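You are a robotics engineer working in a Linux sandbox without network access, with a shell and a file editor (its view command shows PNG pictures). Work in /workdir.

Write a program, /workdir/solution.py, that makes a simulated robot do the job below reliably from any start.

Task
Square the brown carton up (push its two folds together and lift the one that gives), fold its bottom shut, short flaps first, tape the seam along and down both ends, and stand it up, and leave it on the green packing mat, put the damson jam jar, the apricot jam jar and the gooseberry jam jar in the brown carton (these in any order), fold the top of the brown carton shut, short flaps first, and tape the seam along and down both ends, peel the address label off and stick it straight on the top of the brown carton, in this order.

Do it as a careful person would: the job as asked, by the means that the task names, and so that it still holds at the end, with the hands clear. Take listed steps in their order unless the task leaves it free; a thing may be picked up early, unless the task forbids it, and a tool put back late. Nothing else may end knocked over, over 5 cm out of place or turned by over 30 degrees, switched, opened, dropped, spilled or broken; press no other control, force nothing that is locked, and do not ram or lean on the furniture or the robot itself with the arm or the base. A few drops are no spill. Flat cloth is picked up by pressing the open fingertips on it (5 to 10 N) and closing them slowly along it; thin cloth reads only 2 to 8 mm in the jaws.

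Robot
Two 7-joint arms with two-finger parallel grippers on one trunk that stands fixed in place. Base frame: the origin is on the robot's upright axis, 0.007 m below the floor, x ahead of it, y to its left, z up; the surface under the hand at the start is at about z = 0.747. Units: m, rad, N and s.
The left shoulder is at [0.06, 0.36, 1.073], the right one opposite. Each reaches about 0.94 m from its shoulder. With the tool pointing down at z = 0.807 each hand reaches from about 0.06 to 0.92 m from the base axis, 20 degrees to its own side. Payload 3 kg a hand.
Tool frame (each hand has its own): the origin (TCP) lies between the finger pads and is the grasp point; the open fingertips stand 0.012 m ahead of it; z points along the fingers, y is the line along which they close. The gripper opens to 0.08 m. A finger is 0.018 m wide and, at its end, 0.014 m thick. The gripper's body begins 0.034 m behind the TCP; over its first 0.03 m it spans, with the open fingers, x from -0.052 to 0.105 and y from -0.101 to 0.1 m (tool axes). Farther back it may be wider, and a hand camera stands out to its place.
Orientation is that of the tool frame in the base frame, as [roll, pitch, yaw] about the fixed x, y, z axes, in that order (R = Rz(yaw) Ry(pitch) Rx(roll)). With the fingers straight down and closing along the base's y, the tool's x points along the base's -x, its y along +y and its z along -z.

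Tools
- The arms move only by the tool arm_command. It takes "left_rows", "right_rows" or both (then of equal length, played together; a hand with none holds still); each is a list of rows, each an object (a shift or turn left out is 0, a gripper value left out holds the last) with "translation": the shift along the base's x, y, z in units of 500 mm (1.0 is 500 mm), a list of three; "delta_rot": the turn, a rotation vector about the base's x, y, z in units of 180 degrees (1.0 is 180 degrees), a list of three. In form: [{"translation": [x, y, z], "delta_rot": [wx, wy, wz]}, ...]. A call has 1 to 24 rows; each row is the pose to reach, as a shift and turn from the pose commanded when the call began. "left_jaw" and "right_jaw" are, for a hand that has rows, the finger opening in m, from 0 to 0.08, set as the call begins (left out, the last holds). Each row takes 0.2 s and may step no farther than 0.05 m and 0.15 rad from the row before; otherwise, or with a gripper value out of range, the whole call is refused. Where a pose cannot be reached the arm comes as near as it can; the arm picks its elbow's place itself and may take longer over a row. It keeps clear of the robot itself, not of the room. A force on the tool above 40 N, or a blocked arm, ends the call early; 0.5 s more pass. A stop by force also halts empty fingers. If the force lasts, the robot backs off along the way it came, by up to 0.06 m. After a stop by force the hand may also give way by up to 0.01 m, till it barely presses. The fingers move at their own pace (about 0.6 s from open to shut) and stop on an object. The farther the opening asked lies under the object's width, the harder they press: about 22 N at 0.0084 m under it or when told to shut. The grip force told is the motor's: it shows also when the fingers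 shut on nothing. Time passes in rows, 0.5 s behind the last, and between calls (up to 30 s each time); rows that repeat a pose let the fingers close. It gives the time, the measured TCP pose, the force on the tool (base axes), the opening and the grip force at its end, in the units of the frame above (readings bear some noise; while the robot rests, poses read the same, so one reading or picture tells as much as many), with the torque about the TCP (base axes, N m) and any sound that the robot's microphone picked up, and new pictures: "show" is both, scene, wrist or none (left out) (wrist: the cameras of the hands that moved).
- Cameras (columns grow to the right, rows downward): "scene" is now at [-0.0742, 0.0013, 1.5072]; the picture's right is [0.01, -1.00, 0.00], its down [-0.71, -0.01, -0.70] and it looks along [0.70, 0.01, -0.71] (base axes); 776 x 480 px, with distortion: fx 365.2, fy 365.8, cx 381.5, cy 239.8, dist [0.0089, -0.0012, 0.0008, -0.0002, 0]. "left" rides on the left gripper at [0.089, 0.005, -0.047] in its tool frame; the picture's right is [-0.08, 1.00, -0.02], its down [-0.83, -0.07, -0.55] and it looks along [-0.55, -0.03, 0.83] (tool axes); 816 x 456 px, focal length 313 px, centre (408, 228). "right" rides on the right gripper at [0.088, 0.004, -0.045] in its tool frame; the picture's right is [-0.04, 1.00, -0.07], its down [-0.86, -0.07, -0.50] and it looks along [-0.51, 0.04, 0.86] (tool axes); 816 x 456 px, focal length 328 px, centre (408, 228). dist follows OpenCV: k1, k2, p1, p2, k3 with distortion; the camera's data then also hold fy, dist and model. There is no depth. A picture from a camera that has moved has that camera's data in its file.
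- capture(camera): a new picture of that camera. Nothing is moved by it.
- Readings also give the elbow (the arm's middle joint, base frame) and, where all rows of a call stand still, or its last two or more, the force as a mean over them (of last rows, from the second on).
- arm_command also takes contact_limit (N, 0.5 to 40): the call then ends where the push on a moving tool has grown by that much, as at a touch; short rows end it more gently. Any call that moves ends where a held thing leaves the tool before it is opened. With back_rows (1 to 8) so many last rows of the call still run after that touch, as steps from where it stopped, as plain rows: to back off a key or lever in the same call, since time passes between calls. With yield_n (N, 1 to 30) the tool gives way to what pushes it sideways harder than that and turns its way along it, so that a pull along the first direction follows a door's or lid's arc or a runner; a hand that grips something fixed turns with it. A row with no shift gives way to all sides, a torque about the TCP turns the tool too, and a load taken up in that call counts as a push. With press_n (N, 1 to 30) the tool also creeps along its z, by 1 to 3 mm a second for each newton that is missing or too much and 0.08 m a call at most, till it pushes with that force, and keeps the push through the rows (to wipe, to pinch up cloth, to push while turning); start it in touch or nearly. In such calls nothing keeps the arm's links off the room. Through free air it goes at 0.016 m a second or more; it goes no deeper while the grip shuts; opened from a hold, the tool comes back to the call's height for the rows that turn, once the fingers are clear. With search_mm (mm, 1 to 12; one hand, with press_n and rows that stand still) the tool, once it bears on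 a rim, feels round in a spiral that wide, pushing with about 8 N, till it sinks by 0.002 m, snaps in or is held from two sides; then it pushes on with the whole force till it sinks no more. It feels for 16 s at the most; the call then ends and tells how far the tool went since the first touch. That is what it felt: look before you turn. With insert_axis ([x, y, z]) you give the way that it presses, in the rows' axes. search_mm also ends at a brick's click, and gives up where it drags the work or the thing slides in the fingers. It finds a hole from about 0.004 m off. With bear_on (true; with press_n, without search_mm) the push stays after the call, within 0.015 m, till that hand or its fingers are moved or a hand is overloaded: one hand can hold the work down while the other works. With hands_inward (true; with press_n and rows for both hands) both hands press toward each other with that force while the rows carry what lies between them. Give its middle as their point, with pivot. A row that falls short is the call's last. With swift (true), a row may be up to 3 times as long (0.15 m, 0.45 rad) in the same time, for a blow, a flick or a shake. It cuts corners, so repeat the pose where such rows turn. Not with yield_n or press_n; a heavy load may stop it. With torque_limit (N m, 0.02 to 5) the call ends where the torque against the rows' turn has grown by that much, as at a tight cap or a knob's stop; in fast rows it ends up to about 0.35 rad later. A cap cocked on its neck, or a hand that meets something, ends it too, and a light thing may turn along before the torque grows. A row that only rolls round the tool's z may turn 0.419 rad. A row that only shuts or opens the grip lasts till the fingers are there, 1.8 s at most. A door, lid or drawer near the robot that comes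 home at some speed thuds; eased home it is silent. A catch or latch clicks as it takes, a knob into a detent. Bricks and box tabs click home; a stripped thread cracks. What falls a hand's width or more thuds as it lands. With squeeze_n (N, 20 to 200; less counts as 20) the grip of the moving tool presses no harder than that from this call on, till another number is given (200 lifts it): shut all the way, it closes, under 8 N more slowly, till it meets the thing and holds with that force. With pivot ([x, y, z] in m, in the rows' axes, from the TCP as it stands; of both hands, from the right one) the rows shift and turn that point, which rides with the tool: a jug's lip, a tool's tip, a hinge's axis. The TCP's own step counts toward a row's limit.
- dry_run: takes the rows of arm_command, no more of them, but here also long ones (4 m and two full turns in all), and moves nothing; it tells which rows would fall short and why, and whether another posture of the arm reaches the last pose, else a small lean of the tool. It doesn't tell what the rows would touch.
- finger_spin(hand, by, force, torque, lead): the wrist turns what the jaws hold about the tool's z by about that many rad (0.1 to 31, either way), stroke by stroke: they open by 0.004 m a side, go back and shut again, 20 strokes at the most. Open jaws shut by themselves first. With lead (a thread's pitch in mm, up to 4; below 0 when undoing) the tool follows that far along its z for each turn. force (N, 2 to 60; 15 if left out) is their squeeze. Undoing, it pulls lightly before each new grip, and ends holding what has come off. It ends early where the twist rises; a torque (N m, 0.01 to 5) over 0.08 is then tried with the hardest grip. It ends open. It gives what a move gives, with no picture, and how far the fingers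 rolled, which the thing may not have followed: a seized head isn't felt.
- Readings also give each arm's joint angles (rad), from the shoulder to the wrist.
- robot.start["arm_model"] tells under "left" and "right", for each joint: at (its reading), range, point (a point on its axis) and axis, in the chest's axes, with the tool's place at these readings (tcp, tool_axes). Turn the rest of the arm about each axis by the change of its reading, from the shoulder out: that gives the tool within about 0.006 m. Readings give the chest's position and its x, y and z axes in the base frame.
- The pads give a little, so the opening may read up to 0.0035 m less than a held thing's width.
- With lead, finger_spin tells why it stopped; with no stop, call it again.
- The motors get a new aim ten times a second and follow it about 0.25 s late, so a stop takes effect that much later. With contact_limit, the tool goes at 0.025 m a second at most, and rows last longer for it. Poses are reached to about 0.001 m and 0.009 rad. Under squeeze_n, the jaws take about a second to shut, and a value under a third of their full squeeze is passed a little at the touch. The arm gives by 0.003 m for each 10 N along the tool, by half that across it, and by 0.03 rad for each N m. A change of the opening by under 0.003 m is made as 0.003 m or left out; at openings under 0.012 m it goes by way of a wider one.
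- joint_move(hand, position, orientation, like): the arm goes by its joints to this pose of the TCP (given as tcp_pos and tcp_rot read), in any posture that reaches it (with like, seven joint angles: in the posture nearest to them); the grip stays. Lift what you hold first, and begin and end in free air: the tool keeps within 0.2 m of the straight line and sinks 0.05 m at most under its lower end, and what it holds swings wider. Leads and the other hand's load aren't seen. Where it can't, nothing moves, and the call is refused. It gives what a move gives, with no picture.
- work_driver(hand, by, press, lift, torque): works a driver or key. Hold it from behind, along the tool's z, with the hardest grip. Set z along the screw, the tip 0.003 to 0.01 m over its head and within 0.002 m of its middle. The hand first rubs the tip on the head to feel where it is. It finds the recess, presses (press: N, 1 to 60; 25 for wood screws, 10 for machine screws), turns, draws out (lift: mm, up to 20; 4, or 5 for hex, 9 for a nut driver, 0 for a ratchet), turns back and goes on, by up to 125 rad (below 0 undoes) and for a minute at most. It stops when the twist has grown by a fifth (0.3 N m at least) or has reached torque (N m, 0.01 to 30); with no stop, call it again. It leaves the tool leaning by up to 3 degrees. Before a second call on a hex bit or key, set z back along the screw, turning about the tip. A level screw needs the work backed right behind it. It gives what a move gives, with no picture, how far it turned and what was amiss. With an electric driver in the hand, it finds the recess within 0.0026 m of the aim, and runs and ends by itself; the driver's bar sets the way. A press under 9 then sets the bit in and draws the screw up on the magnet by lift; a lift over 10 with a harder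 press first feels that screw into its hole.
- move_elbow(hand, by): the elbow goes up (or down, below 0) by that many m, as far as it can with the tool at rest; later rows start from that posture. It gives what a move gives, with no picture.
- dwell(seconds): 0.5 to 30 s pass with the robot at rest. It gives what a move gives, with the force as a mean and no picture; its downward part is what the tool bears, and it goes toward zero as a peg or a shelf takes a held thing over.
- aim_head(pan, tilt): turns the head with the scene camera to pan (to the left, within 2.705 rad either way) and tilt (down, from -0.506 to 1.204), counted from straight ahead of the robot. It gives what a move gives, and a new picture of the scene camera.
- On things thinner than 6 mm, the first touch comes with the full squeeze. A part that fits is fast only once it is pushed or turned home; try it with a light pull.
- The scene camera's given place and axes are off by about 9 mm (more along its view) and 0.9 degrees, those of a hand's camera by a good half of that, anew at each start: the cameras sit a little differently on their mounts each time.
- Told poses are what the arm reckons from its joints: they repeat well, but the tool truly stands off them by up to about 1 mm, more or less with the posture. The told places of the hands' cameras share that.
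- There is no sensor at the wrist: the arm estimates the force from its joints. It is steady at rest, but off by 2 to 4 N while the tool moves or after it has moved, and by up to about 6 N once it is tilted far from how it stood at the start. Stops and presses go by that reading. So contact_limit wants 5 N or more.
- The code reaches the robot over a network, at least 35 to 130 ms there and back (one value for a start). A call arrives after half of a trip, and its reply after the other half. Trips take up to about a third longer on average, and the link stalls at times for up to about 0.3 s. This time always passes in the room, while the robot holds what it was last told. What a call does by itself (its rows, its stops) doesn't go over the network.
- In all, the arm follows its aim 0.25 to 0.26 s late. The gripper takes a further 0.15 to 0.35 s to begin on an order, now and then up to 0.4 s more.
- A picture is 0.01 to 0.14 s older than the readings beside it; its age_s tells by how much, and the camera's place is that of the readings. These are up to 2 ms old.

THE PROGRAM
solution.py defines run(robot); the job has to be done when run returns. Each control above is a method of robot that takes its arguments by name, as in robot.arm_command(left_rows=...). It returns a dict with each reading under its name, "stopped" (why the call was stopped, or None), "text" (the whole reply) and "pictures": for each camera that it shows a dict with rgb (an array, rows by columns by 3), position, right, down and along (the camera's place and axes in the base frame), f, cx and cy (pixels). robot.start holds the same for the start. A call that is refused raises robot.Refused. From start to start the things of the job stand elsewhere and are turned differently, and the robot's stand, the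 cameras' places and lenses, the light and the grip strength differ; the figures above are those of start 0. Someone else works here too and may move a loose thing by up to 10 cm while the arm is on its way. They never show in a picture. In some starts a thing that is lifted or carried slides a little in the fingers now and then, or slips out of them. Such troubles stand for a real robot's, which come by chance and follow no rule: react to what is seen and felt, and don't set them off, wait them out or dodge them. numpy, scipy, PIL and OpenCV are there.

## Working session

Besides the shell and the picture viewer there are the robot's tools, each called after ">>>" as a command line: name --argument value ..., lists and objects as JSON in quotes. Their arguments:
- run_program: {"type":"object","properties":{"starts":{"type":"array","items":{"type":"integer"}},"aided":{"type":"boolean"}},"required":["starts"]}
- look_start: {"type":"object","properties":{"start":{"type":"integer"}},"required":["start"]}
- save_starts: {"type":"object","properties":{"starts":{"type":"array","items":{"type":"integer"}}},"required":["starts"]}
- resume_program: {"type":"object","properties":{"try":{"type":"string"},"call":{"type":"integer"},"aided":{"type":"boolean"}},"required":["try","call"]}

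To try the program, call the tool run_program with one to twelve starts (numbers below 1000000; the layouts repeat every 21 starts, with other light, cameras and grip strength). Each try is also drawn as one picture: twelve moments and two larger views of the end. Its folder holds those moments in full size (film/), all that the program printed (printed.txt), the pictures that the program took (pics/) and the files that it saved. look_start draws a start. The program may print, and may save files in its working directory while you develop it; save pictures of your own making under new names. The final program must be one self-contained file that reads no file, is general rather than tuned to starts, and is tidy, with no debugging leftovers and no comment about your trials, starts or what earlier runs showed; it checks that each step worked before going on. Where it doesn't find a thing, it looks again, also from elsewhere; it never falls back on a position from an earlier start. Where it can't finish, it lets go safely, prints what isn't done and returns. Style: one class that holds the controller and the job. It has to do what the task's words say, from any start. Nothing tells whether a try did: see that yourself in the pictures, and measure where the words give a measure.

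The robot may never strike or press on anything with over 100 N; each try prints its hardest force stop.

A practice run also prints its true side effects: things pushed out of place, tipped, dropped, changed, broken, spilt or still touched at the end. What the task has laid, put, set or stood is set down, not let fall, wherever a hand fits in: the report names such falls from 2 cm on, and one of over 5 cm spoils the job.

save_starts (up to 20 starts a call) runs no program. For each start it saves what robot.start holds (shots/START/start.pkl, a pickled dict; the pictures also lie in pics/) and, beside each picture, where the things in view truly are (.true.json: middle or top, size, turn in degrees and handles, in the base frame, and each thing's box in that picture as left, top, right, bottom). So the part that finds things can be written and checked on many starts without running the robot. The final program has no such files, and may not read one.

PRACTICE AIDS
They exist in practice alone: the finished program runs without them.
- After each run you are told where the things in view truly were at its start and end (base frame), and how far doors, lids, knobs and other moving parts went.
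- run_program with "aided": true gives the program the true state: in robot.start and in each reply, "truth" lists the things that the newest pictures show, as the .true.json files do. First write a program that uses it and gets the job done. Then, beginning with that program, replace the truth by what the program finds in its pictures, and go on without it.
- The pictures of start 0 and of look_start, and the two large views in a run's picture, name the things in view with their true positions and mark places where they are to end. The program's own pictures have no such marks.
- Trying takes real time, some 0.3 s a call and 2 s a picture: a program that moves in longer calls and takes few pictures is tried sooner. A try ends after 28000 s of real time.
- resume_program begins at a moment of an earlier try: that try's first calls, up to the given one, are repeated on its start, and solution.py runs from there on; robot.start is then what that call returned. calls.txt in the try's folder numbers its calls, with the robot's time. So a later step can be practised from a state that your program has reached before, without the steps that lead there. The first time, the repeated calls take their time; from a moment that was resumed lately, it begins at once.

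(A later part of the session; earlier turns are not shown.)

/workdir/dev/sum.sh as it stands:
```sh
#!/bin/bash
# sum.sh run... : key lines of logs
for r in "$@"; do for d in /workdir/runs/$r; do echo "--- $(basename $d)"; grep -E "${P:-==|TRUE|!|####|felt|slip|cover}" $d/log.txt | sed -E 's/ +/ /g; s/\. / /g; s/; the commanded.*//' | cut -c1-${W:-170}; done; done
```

```bash
cd /workdir/dev && ls && ls ../ && P='!' ./sum.sh '068_*' | head -120
```

```text
__pycache__
_a.py
_e.py
a_head0.py
b_see0.py
build.py
c_see_round.py
cal.pkl
core.py
data.py
e1.py
e2.py
e3.py
e4.py
e5.py
e6.py
e7.py
e8.py
e9.py
ed.py
go.sh
hist.py
k1.py
k2.py
kin2.py
lay.pkl
lay.py
ld.py
lg.sh
lib0.py
lib1.py
mock.py
mont.py
mq.py
off.py
plot.py
prim.py
see.sh
src_067
sum.sh
sur
t_box.py
t_cell.py
t_dab.py
t_end.py
t_flap.py
t_gauge.py
t_gun.py
t_j2.py
t_j3.py
t_j4.py
t_jar.py
t_rect.py
t_slip.py
t_sur.py
t_unm.py
track.py
v1.py
v2.py
v3.py
v4.py
v5.py
v6.py
v7.py
vt.py
wrap.py
x1.py
x2.py
x3.py
__pycache__
dev
pics
runs
shots
solution.py
src
start0
--- 068_start100
324 t505 flare_near_flap<act:1226 L[ 0.564 -0.041 0.938] F[1 0 1] w0.0796 ! left hand out of reach, approached as far as the arm can: row 10 (row 10: the arm would meet t
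324 !! SNAG out of reach
326 t507 let_go<fill:280 L[ 0.564 -0.037 0.965] F[ 1 -1 2] w0.0796 ! left hand out of reach, approached as far as the arm can: row 3 (row 3: the arm would meet the other 
341 t526 flare_near_flap<act:1226 L[ 0.567 -0.039 0.936] F[ 1 -2 0] w0.0796 ! left hand out of reach, approached as far as the arm can: row 10 (row 10: the arm would meet
341 !! SNAG out of reach
343 t530 let_go<fill:280 L[ 0.568 -0.034 0.986] F[0 0 0] w0.0796 ! left hand out of reach, approached as far as the arm can: row 5 (row 5: the arm would meet the other ar
--- 068_start101
324 t536 flare_near_flap<act:1226 L[ 0.535 -0.087 0.949] F[-1 1 -2] w0.0801 ! left hand out of reach, approached as far as the arm can: row 9 (row 9: the arm would meet t
324 !! SNAG out of reach
326 t538 let_go<fill:280 L[ 0.535 -0.083 0.981] F[-1 0 -2] w0.0801 ! left hand out of reach, approached as far as the arm can: row 4 (row 4: the arm would meet the other 
341 t559 flare_near_flap<act:1226 L[ 0.532 -0.092 0.95 ] F[ 0 1 -2] w0.0801 ! left hand out of reach, approached as far as the arm can: row 9 (row 9: the arm would meet t
341 !! SNAG out of reach
343 t561 let_go<fill:280 L[ 0.532 -0.091 0.96 ] F[-1 0 -2] w0.0801 ! left hand out of reach, approached as far as the arm can: row 2 (row 2: the arm would meet the other 
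358 t583 flare_near_flap<act:1226 L[ 0.531 -0.097 0.95 ] F[0 2 0] w0.0801 ! left hand out of reach, approached as far as the arm can: row 9 (row 9: the arm would meet the
358 !! SNAG out of reach
360 t584 let_go<fill:280 L[ 0.531 -0.094 0.96 ] F[ 0 1 -3] w0.0801 ! left hand out of reach, approached as far as the arm can: row 2 (row 2: the arm would meet the other 
--- 068_start102
322 t513 flare_near_flap<act:1226 L[ 0.563 -0.063 0.942] F[ 0 -1 0] w0.0802 ! left hand out of reach, approached as far as the arm can: row 10 (row 10: the arm would meet
322 !! SNAG out of reach
324 t515 let_go<fill:280 L[ 0.564 -0.059 0.97 ] F[-1 -1 2] w0.0802 ! left hand out of reach, approached as far as the arm can: row 3 (row 3: the arm would meet the other 
--- 068_start103
--- 068_start104
--- 068_start106
325 t533 flare_near_flap<act:1226 L[ 0.574 -0.084 0.967] F[0 0 1] w0.0795 ! left hand out of reach, approached as far as the arm can: row 9 (row 9: the arm would meet the
325 !! SNAG out of reach
327 t535 let_go<fill:280 L[ 0.575 -0.08 0.998] F[0 1 1] w0.0795 ! left hand out of reach, approached as far as the arm can: row 3 (row 3: the arm would meet the other arm
342 t554 flare_near_flap<act:1226 L[ 0.576 -0.082 0.965] F[0 0 1] w0.0795 ! left hand out of reach, approached as far as the arm can: row 8 (row 8: the arm would meet the
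342 !! SNAG out of reach
344 t556 let_go<fill:280 L[ 0.577 -0.077 1 ] F[ 0 -1 1] w0.0795 ! left hand out of reach, approached as far as the arm can: row 4 (row 4: the arm would meet the other arm
359 t577 flare_near_flap<act:1226 L[ 0.58 -0.078 0.963] F[0 1 0] w0.0795 ! left hand out of reach, approached as far as the arm can: row 8 (row 8: the arm would meet the 
359 !! SNAG out of reach
361 t579 let_go<fill:280 L[ 0.58 -0.073 0.998] F[0 0 0] w0.0795 ! left hand out of reach, approached as far as the arm can: row 4 (row 4: the arm would meet the other arm
--- 068_start112
--- 068_start68
--- 068_start96
324 t525 flare_near_flap<act:1226 L[ 0.559 -0.123 0.951] F[-1 1 -1] w0.0797 ! left hand out of reach, approached as far as the arm can: row 9 (row 9: the arm would meet t
324 !! SNAG out of reach
326 t526 let_go<fill:280 L[ 0.559 -0.121 0.96 ] F[-1 1 -1] w0.0797 ! left hand out of reach, approached as far as the arm can: row 2 (row 2: the arm would meet the other 
341 t547 flare_near_flap<act:1226 L[ 0.559 -0.121 0.952] F[-2 0 1] w0.0797 ! left hand out of reach, approached as far as the arm can: row 9 (row 9: the arm would meet th
341 !! SNAG out of reach
343 t549 let_go<fill:280 L[ 0.559 -0.118 0.962] F[-1 1 -1] w0.0797 ! left hand out of reach, approached as far as the arm can: row 2 (row 2: the arm would meet the other 
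358 t570 flare_near_flap<act:1226 L[ 0.559 -0.12 0.951] F[ 0 1 -1] w0.0797 ! left hand out of reach, approached as far as the arm can: row 9 (row 9: the arm would meet th
358 !! SNAG out of reach
360 t571 let_go<fill:280 L[ 0.559 -0.119 0.951] F[0 1 0] w0.0797 ! left hand out of reach, approached as far as the arm can: row 1 (row 1: the arm would meet the other ar
--- 068_start97
347 t542 flare_near_flap<act:1226 L[ 0.596 -0.067 0.948] F[ 0 -1 -1] w0.0794 ! left hand out of reach, approached as far as the arm can: row 9 (row 9: the arm would meet 
347 !! SNAG out of reach
349 t544 let_go<fill:280 L[ 0.596 -0.063 0.984] F[ 1 0 -2] w0.0794 ! left hand out of reach, approached as far as the arm can: row 4 (row 4: the arm would meet the other 
364 t564 flare_near_flap<act:1226 L[ 0.6 -0.065 0.944] F[-1 0 -1] w0.0794 ! left hand out of reach, approached as far as the arm can: row 9 (row 9: the arm would meet the
364 !! SNAG out of reach
366 t565 let_go<fill:280 L[ 0.6 -0.061 0.971] F[ 1 -1 -3] w0.0794 ! left hand out of reach, approached as far as the arm can: row 3 (row 3: the arm would meet the other a
381 t586 flare_near_flap<act:1226 L[ 0.599 -0.064 0.945] F[ 0 0 -1] w0.0794 ! left hand out of reach, approached as far as the arm can: row 9 (row 9: the arm would meet t
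381 !! SNAG out of reach
383 t588 let_go<fill:280 L[ 0.599 -0.059 0.973] F[ 0 0 -2] w0.0794 ! left hand out of reach, approached as far as the arm can: row 3 (row 3: the arm would meet the other 
--- 068_start98
85 t131 drag<act:863 L[ 0.663 -0.062 0.869] F[0 0 1] w0.0800 ! left hand out of reach, approached as far as the arm can: row 3 (row 3: the arm would meet the other arm; s
85 !! SNAG out of reach
87 t133 let_go<make_room:280 L[ 0.663 -0.062 0.869] F[1 0 1] w0.0800 ! left hand out of reach, approached as far as the arm can: row 1 (row 1: the arm would meet the othe
353 t572 flare_near_flap<act:1226 L[ 0.588 -0.04 0.95 ] F[-1 0 -1] w0.0796 ! left hand out of reach, approached as far as the arm can: row 9 (row 9: the arm would meet th
353 !! SNAG out of reach
355 t574 let_go<fill:280 L[ 0.589 -0.036 0.977] F[-1 0 -1] w0.0796 ! left hand out of reach, approached as far as the arm can: row 3 (row 3: the arm would meet the other 
370 t595 flare_near_flap<act:1226 L[ 0.588 -0.04 0.949] F[-1 1 0] w0.0796 ! left hand out of reach, approached as far as the arm can: row 9 (row 9: the arm would meet the
370 !! SNAG out of reach
372 t596 let_go<fill:280 L[ 0.588 -0.038 0.954] F[0 0 0] w0.0796 ! left hand out of reach, approached as far as the arm can: row 1 (row 1: the arm would meet the other ar
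387 t617 flare_near_flap<act:1226 L[ 0.589 -0.039 0.948] F[0 0 0] w0.0796 ! left hand out of reach, approached as far as the arm can: row 9 (row 9: the arm would meet the
387 !! SNAG out of reach
389 t619 let_go<fill:280 L[ 0.589 -0.038 0.948] F[0 0 0] w0.0796 ! left hand out of reach, approached as far as the arm can: row 1 (row 1: the arm would meet the other ar
--- 068_start99
325 t515 flare_near_flap<act:1226 L[ 0.573 -0.083 0.954] F[0 0 2] w0.0801 ! left hand out of reach, approached as far as the arm can: row 9 (row 9: the arm would meet the
325 !! SNAG out of reach
327 t517 let_go<fill:280 L[ 0.574 -0.078 0.99 ] F[ 0 -1 1] w0.0801 ! left hand out of reach, approached as far as the arm can: row 4 (row 4: the arm would meet the other 
342 t538 flare_near_flap<act:1226 L[ 0.575 -0.08 0.952] F[0 0 2] w0.0801 ! left hand out of reach, approached as far as the arm can: row 9 (row 9: the arm would meet the 
342 !! SNAG out of reach
344 t540 let_go<fill:280 L[ 0.576 -0.076 0.99 ] F[ 1 -1 1] w0.0801 ! left hand out of reach, approached as far as the arm can: row 4 (row 4: the arm would meet the other 
359 t560 flare_near_flap<act:1226 L[ 0.575 -0.076 0.951] F[0 0 1] w0.0801 ! left hand out of reach, approached as far as the arm can: row 8 (row 8: the arm would meet the
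359 !! SNAG out of reach
361 t562 let_go<fill:280 L[ 0.575 -0.072 0.989] F[1 0 2] w0.0801 ! left hand out of reach, approached as far as the arm can: row 4 (row 4: the arm would meet the other ar
```

```bash
cd /workdir && for f in a_head b_move c_see d_job; do diff dev/src_067/$f.py src/$f.py; done
```

```text
136,137c136,139
<         on_mat = np.clip((easiest - self.mat['place']) @ turn(Z, self.mat['yaw']), (-0.043, -0.1, 0), (0.043, 0.1, 0))
<         self.bench = {'place': posed(self.mat, on_mat), 'yaw': 0.0}
---
>         on_mat = np.clip((easiest - self.mat['place']) @ turn(Z, self.mat['yaw']), (-0.028, -0.09, 0), (0.028, 0.09, 0))
>         place = posed(self.mat, on_mat)
>         lack = np.hypot(*(place - SHOULDER)[:2]) - 0.68
>         self.bench = {'place': place, 'yaw': np.clip(min(self.mat['yaw'] / 2, -2.2 * lack), -0.14, 0)}
150a153,157
>         def finger_room(jar, out):
>             gaps = [np.linalg.norm(jar['place'] + offset * np.cross(out, Z) - other['place'])
>                     for name, other in self.jars.items() if name != kind for offset in (-0.04, 0.04)]
>             return min([0.037, *gaps])
> 
154c161,162
<             axes = leaning(unit(reach), -280 * lack) if lack > 0.02 else leaning(-unit(reach), 0)
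---
>             out = max((turn(Z, twist) @ unit(reach) for twist in (0, 0.3, -0.3, 0.6, -0.6)), key=partial(finger_room, jar))
>             axes = leaning(out, -280 * lack / (out @ unit(reach))) if lack > 0.02 else leaning(-out, 0)
291a300,306
>     def pinch_pose(self, box, wall, aside=0.0):
>         """The hand on the standing flap in that direction of the carton's frame; the far one is bent in, for reach."""
>         side = turn(Z, box['yaw']) @ np.cross(wall, Z)
>         crease = posed(box, wall * (END, FLANK, 0) + (SHORT_RIM if wall[0] else LONG_RIM) * Z)
>         bend = turn(side, 6 * DEG * wall[0])
>         return crease + aside * side + bend @ Z * 0.057, bend @ leaning(side, 15)
> 
293c308
<         """Slides and turns the standing carton by the upright flap of the wall in that direction of its own frame."""
---
>         """Slides and turns the standing carton by one flap."""
295d309
<         rim = 0.056 + (SHORT_RIM if wall[0] else LONG_RIM)
298,301c312,313
<             yaw = start['yaw'] + share * wrap(goal['yaw'] - start['yaw'])
<             place = start['place'] + share * (goal['place'] - start['place']) * (1, 1, 0)
<             side = turn(Z, yaw) @ np.cross(wall, Z)
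<             return posed({'place': place, 'yaw': yaw}, wall * (END, FLANK, 0) + rim * Z), leaning(side, 15)
---
>             return self.pinch_pose({'place': start['place'] + share * (goal['place'] - start['place']) * (1, 1, 0),
>                                     'yaw': start['yaw'] + share * wrap(goal['yaw'] - start['yaw'])}, wall)
408,409c420,421
<         self.require(self.achieve(lambda: self.slide_to(self.bench, X), lambda: self.is_at(self.bench, 0.012, 4)),
<                      'the carton will not slide onto the mat')
---
>         self.achieve(lambda: self.slide_to(self.bench, X), lambda: self.is_at(self.bench, 0.005, 2))
>         self.require(self.is_at(self.bench, 0.02, 8), 'the carton will not slide onto the mat')
559,561c571,572
<         ahead, left = self.ahead_and_left()
<         pose = posed(self.box, vec(END, -0.03, SHORT_RIM + 0.058)), leaning(-left, 15)
<         self.move('right', moved(pose, 0.045 * Z - 0.015 * ahead), jaw=0.06)
---
>         pose = self.pinch_pose(self.box, X, 0.03)
>         self.move('right', moved(pose, 0.045 * Z - 0.01 * X), jaw=0.06)
563c574
<         self.move('right', moved(pose, -0.005 * ahead), pose, step=0.02)
---
>         self.move('right', pose, step=0.02)
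568c579
<         pose = partial(self.end_flap_pose, 'left', face=-1, tilt=10, aside=0.015, finger=-0.04)
---
>         pose = partial(self.end_flap_pose, 'left', face=-1, tilt=12, aside=0.015, finger=-0.04)
592c603
<         self.move('right', moved(self.seat_pose(seat), 0.18 * Z))
---
>         self.move('right', moved(self.seat_pose(seat), 0.16 * Z))
601c612
<         for kind, seat in zip(LIDS, ((-0.06, 0.018), (-0.002, -0.022), (0.046, 0.02))):
---
>         for kind, seat in zip(LIDS, ((-0.06, -0.018), (-0.002, 0.022), (0.046, -0.02))):
606a618
>                     del self.jars[kind]
614c626
<         far = partial(self.end_flap_pose, 'right', face=1, tilt=15, aside=0.045, finger=0.04)
---
>         far = partial(self.end_flap_pose, 'right', face=1, tilt=17, aside=0.045, finger=0.04)
626c638
<             self.move(hand, *[self.flap_pose(hand, angle, radius, np.interp(angle, (-70, 0), (10, 20)))
---
>             self.move(hand, *[self.flap_pose(hand, angle, radius, np.interp(angle, (-70, 0, 60), (10, 20, 23)))
631c643
<         self.move_both(self.flap_pose, (70, 0.05, 20), (40, 0.05, 20), (0, 0.05, 20, 0.05), (0, 0.05, 20, 0.12), step=0.012)
---
>         self.move_both(self.flap_pose, (70, 0.05, 22), (40, 0.05, 21), (0, 0.05, 20, 0.05), (0, 0.05, 20, 0.12), step=0.012)
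```

```bash
cd /workdir && cat src/a_head.py src/b_move.py
```

```text
"""Erects a flat carton, packs three jam jars into it, tapes it shut and labels it."""
from functools import partial
from types import SimpleNamespace

import cv2
import numpy as np
from scipy.spatial.transform import Rotation

X, Y, Z = np.eye(3)
DEG = np.pi / 180
SIDE = {'left': 1, 'right': -1}
SHOULDER = np.array([0.06, -0.36, 1.073])  # the right one; the left arm is its mirror image
JOINT_LOW = np.array([-2.86, -1.728, -2.86, 0.105, -2.86, -0.576, -3.648])
JOINT_HIGH = np.array([2.86, 1.728, 2.86, 3.037, 2.86, 3.124, 2.077])

# Colours as (log red/green, log green/blue), and the RGB weights that set a colour off from its surroundings.
HUES = {'card': (0.21, 0.32), 'mat': (-0.47, 0.22), 'table': (-0.19, -0.14), 'white': (0.02, 0.04),
        'red': (0.8, 0.05), 'orange': (0.5, 0.6), 'purple': (0.28, -0.42), 'lime': (-0.45, 0.56)}
KINDS = list(HUES) + ['black', 'unseen']
TINTS = {'card': (1, -0.6, -0.4), 'mat': (0, 1, -1), 'white': (0.2, 0.2, 0.6),
         'orange': (1, 0, -1), 'purple': (0.6, -1, 0.4), 'lime': (0, 1, -1)}
LIDS = {'purple': 'damson', 'orange': 'apricot', 'lime': 'gooseberry'}

# The carton's inner measures, and how far its flaps' creases lie from its middle.
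LENGTH, WIDTH, BOARD, FLAP = 0.2, 0.14, 0.0036, 0.0717
LONG_RIM, SHORT_RIM, LID = 0.048, 0.0443, 0.05
END, FLANK = (LENGTH + BOARD) / 2, (WIDTH + BOARD) / 2
BOTTOM, TOP, LONG, SHORT = 0, 1, slice(0, 4, 2), slice(1, 4, 2)
# For each stance: the carton's axes (lengthwise, across, toward its top) and the height of its 'place'.
STANCES = {'lying': (np.array([Y, Z, X]).T, 0), 'inverted': (np.array([X, -Y, -Z]).T, 0.119),
           'on end': (np.array([-Z, -Y, -X]).T, 0.1036), 'on its side': (np.array([-Y, Z, -X]).T, 0.0736),
           'upright': (np.eye(3), LID)}

MAT, LABEL = (0.3, 0.38, 0), (0.088, 0.059, 0)
TABLE = (-0.22, 0.4), (-0.68, 0.68)  # how far it reaches from the mat's middle
JAR, FEEDER = 0.063, 0.075  # heights
LEG = 0.013, 0.03, 0.046  # how far down the carton's ends the tape is pressed on
# The tape gun's axes: from its handle to its roller, to the roll's side, off its side plate; origin under the roll.
ROLLER, HANDLE = np.array([0.1064, -0.061, 0.029]), np.array([-0.0706, -0.027, 0.029])


def but(*kinds):
    return [kind for kind in KINDS if kind not in (*kinds, 'unseen')]


def vec(*values):
    return np.array(values, float)


def unit(v):
    return v / np.linalg.norm(v)


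def turn(axis, angle):
    return Rotation.from_rotvec(unit(axis) * angle).as_matrix()


def heading(angle):
    return vec(np.cos(angle), np.sin(angle), 0)


def wrap(angle, period=2 * np.pi):
    return (angle + period / 2) % period - period / 2


def grid(xs, ys, zs):
    return np.array([(x, y, z) for x in xs for y in ys for z in zs], float)


def patch(length, width, count=5):
    return grid(*[np.linspace(-0.5, 0.5, count) * size for size in (length, width)], [0])


def border(length, width):
    points = patch(1, 1, 7)
    return points[abs(points).max(1) > 0.49] * (length, width, 0)


def ring(radius, heights, count=20):
    return np.array([radius * heading(2 * np.pi * i / count) + z * Z for i in range(count) for z in heights])


def posed(thing, points):
    """Points of a thing's own frame in the base frame."""
    return thing['place'] + np.asarray(points) @ turn(Z, thing['yaw']).T


def clearance(points, thing, *areas):
    """How far points lie outside rectangles (x range, y range) of a thing's frame, seen from above."""
    local = ((points - thing['place']) @ turn(Z, thing['yaw']))[:, None, :2]
    outside = np.maximum(np.array(areas)[..., 0] - local, local - np.array(areas)[..., 1])
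    return (np.linalg.norm(np.maximum(outside, 0), axis=2) + np.minimum(outside.max(2), 0)).min(1)


def pick(image, pixels):
    where = np.float32(pixels).reshape(len(pixels), -1, 2)
    values = cv2.remap(image, where, None, cv2.INTER_LINEAR, borderValue=(np.nan,) * 3)
    return values.reshape(pixels.shape[:-1] + image.shape[2:])


def frame(fingers, camera):
    """Tool axes from the way that the fingers point and the side on which the camera sits."""
    across = unit(np.cross(fingers, camera))
    return np.column_stack([np.cross(across, unit(fingers)), across, unit(fingers)])


def leaning(out, tilt, camera=None):
    """Tool axes with the fingers down and the wrist leaning toward out by tilt degrees."""
    return frame(-Z * np.cos(tilt * DEG) - out * np.sin(tilt * DEG), out if camera is None else camera)


def tip(point, axes, x=0.0, y=0.0):
    """The tool pose that puts a point of the fingertips' plane on the given point."""
    return point - axes @ vec(x, y, 0.012), axes


def moved(pose, shift):
    return pose[0] + shift, pose[1]


class Packer:
    """The robot's controller and the packing job.

    A move that does not go as planned raises InterruptedError, and its step is tried again.
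    A step that cannot be done raises RuntimeError.
    """

    def __init__(self, robot):
        self.robot = robot
        self.reply = robot.start
        self.aim = {hand: self.pose(hand) for hand in SIDE}
        self.trim = {camera: np.zeros(6) for camera in ('scene', *SIDE)}
        self.cast = {camera: np.zeros(2) for camera in self.trim}
        self.table = 0.74
        self.felt = {}
        self.jars, self.spots, self.parked = {}, {}, set()
        self.box = self.mat = self.gun = self.gun_home = self.label = None
        self.overview = self.bay = self.bench = self.shots = None

    # ------------------------------------------------------------------ moving

    def pose(self, hand):
        return vec(*self.reply[hand + '_tcp_pos']), Rotation.from_euler('xyz', self.reply[hand + '_tcp_rot']).as_matrix()

    def force(self, hand):
        return vec(*self.reply[hand + '_wrist_force'])

    def heard(self, sound):
        return sound in self.reply['text'].partition('heard:')[2].partition('\n')[0]

    def glide(self, ways, step=0.04, swivel=0.13, jaw=None, softly=False, **options):
        """Takes the hands through their lists of poses together, the last leg softly if so asked.

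        Step and swivel are the most for one row.
        """
        paths = {hand: [self.aim[hand]] for hand in ways}
        stages = list(zip(*ways.values()))
        for goals in stages:
            step = 0.002 if softly and goals is stages[-1] else step
            legs = [(path, *path[-1], *self.change(path[-1], goal)) for path, goal in zip(paths.values(), goals)]
            count = int(max(max(np.linalg.norm(shift) / step, np.linalg.norm(twist) / swivel)
                            for *_, shift, twist in legs) * 0.999) + 1
            for path, place, axes, shift, twist in legs:
                path += [(place + k * shift, Rotation.from_rotvec(k * twist).as_matrix() @ axes)
                         for k in np.arange(1, count + 1) / count]
        if jaw is not None:
            options.update({hand + '_jaw': jaw for hand in ways})
        for first in range(1, max(map(len, paths.values())), 24):
            for hand, path in paths.items():
                changes = [self.change(self.aim[hand], pose) for pose in path[first:first + 24]]
                options[hand + '_rows'] = [{'translation': (shift / 0.5).tolist(), 'delta_rot': (twist / np.pi).tolist()}
                                           for shift, twist in changes]
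            self.order(self.robot.arm_command, {hand: path[:first + 24][-1] for hand, path in paths.items()}, options)

    @staticmethod
    def change(start, goal):
        return goal[0] - start[0], Rotation.from_matrix(goal[1] @ start[1].T).as_rotvec()

    def order(self, control, goals, arguments):
        """Runs one control and keeps track of the poses that the robot was last told."""
        try:
            self.reply = control(**arguments)
        except self.robot.Refused as refusal:
            raise InterruptedError(f'refused: {refusal}') from None
        self.aim.update(goals)
        if self.reply['stopped']:
            self.aim.update({hand: self.pose(hand) for hand in SIDE})
            raise InterruptedError(self.reply['stopped'])
        short = [hand for hand in goals if f'{hand} hand out of reach' in self.reply['text']]
        self.aim.update({hand: self.pose(hand) for hand in short})
        if any(np.linalg.norm(self.aim[hand][0] - goals[hand][0]) > 0.03 for hand in short):
            raise InterruptedError('out of reach')

    def move(self, hand, *poses, **options):
        self.glide({hand: poses}, **options)

    def move_both(self, pose_of, *stages, **options):
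        self.glide({hand: [pose_of(hand, *stage) for stage in stages] for hand in SIDE}, **options)

    def shift(self, hand, *shifts, **options):
        self.move(hand, *[moved(self.aim[hand], shift) for shift in shifts], **options)

    def grip(self, hand, jaw, squeeze=200):
        self.shift(hand, 0 * Z, jaw=jaw, squeeze_n=squeeze)
        return self.reply[hand + '_grip_width']

    def grasp(self, hand, least, most):
        if not least < self.grip(hand, 0) < most:
            raise InterruptedError('the fingers missed')

    def wait(self, seconds):
        self.reply = self.robot.dwell(seconds=seconds)

    def touch(self, hand, depth):
        """Lowers the hand bit by bit till it presses on something; tells how far it went down."""
        height, idle = self.aim[hand][0][2], self.force(hand)[2]
        for _ in range(int(depth / 0.0015)):
            self.shift(hand, -0.0015 * Z)
            if self.force(hand)[2] - idle > 6:
                return height - self.pose(hand)[0][2]
        raise InterruptedError('nothing to touch')

    @staticmethod
    def posture(hand, place, axes):
        """Joint angles for a tool pose, with the elbow high and the joints far from their stops; None if too far."""
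        def between(a, b, axis):
            return np.arctan2((np.cross(a, b) * axis).sum(1), (a * b).sum(1))

        mirror = vec(1, -SIDE[hand], 1)
        x, z = axes[:, 0] * mirror, axes[:, 2] * mirror
        q7 = np.tile(np.linspace(JOINT_LOW[6], JOINT_HIGH[6], 230), 2)
        crank = np.outer(np.sin(q7), np.cross(z, x)) - np.outer(np.cos(q7), x)
        wrist = place * mirror - 0.207 * z - 0.088 * crank - SHOULDER
        with np.errstate(invalid='ignore', divide='ignore'):
            q4 = 0.467 + np.arccos(((wrist ** 2).sum(1) - 0.3266 ** 2 - 0.3928 ** 2) / (2 * 0.3266 * 0.3928))
            cos, sin = np.cos(q4)[:, None], np.sin(q4)[:, None]
            along, aside = 0.384 + 0.316 * cos + 0.0825 * sin, 0.0825 * (cos - 1) - 0.316 * sin
            a, b = wrist @ z, (wrist * crank).sum(1)
            q6 = wrap(np.arctan2(b, a) + np.repeat([1, -1], 230) * np.arccos(along[:, 0] / np.hypot(a, b)))
            forearm = np.outer(np.cos(q6), z) + crank * np.sin(q6)[:, None]
            under = (wrist - forearm * along) / aside
            hinge, upper = np.cross(forearm, under), forearm * cos - under * sin
            sign = np.sign((np.cross(Z, upper) * hinge).sum(1))
            q1 = np.arctan2(sign * upper[:, 1], sign * upper[:, 0])
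            q3 = between(np.column_stack([-np.sin(q1), np.cos(q1), 0 * q1]), hinge, upper)
            q5 = between(hinge, np.cross(crank, z), forearm)
            angles = np.column_stack([q1, sign * np.arccos(upper[:, 2]), q3, q4, q5, q6, q7])
            margin = np.minimum(angles - JOINT_LOW, JOINT_HIGH - angles).min(1)
        elbow = wrist - 0.384 * forearm + 0.0825 * under
        merit = np.where(margin > 0, elbow[:, 2] + 0.5 * np.minimum(margin, 0.5) - 0.03 * abs(q5), -np.inf)
        return angles[merit.argmax()].tolist() if (margin > 0).any() else None

    def swing(self, hand, pose):
        """Goes through free air to a pose by the joints, and so into a good posture."""
        like = self.posture(hand, *pose)
        arguments = dict(hand=hand, position=pose[0].tolist(), like=like,
                         orientation=Rotation.from_matrix(pose[1]).as_euler('xyz').tolist())
        for _ in range(3 if like else 0):
            try:
                return self.order(self.robot.joint_move, {hand: pose}, arguments)
            except InterruptedError as trouble:
                if not str(trouble).startswith('refused'):
                    raise
        return self.move(hand, pose)

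    def stand_by(self, *hands, aside=0.0):
        """Brings the hands high up beside the carton, from where their cameras see all of it."""
        middle = np.clip(self.panels(self.box).mean((0, 1)), (0.62, -0.25, 0), (0.72, 0.1, 0))
        for hand in hands or SIDE:
            out = SIDE[hand] * Y
            self.swing(hand, (middle + 0.24 * out + vec(-0.02 - aside, 0, self.table + 0.34 + aside), leaning(out, 15)))

    def let_go(self):
        """Eases the fingers open and draws the hands out and up."""
        for hand in SIDE:
            place, axes = self.aim[hand]
            back = place - 0.02 * axes[:, 2]
            try:
                self.grip(hand, min(self.reply[hand + '_grip_width'] + 0.014, 0.08))
                self.move(hand, (back, axes), (vec(*back[:2], max(back[2], self.table + 0.28)), axes), step=0.015)
            except InterruptedError:
                continue
```

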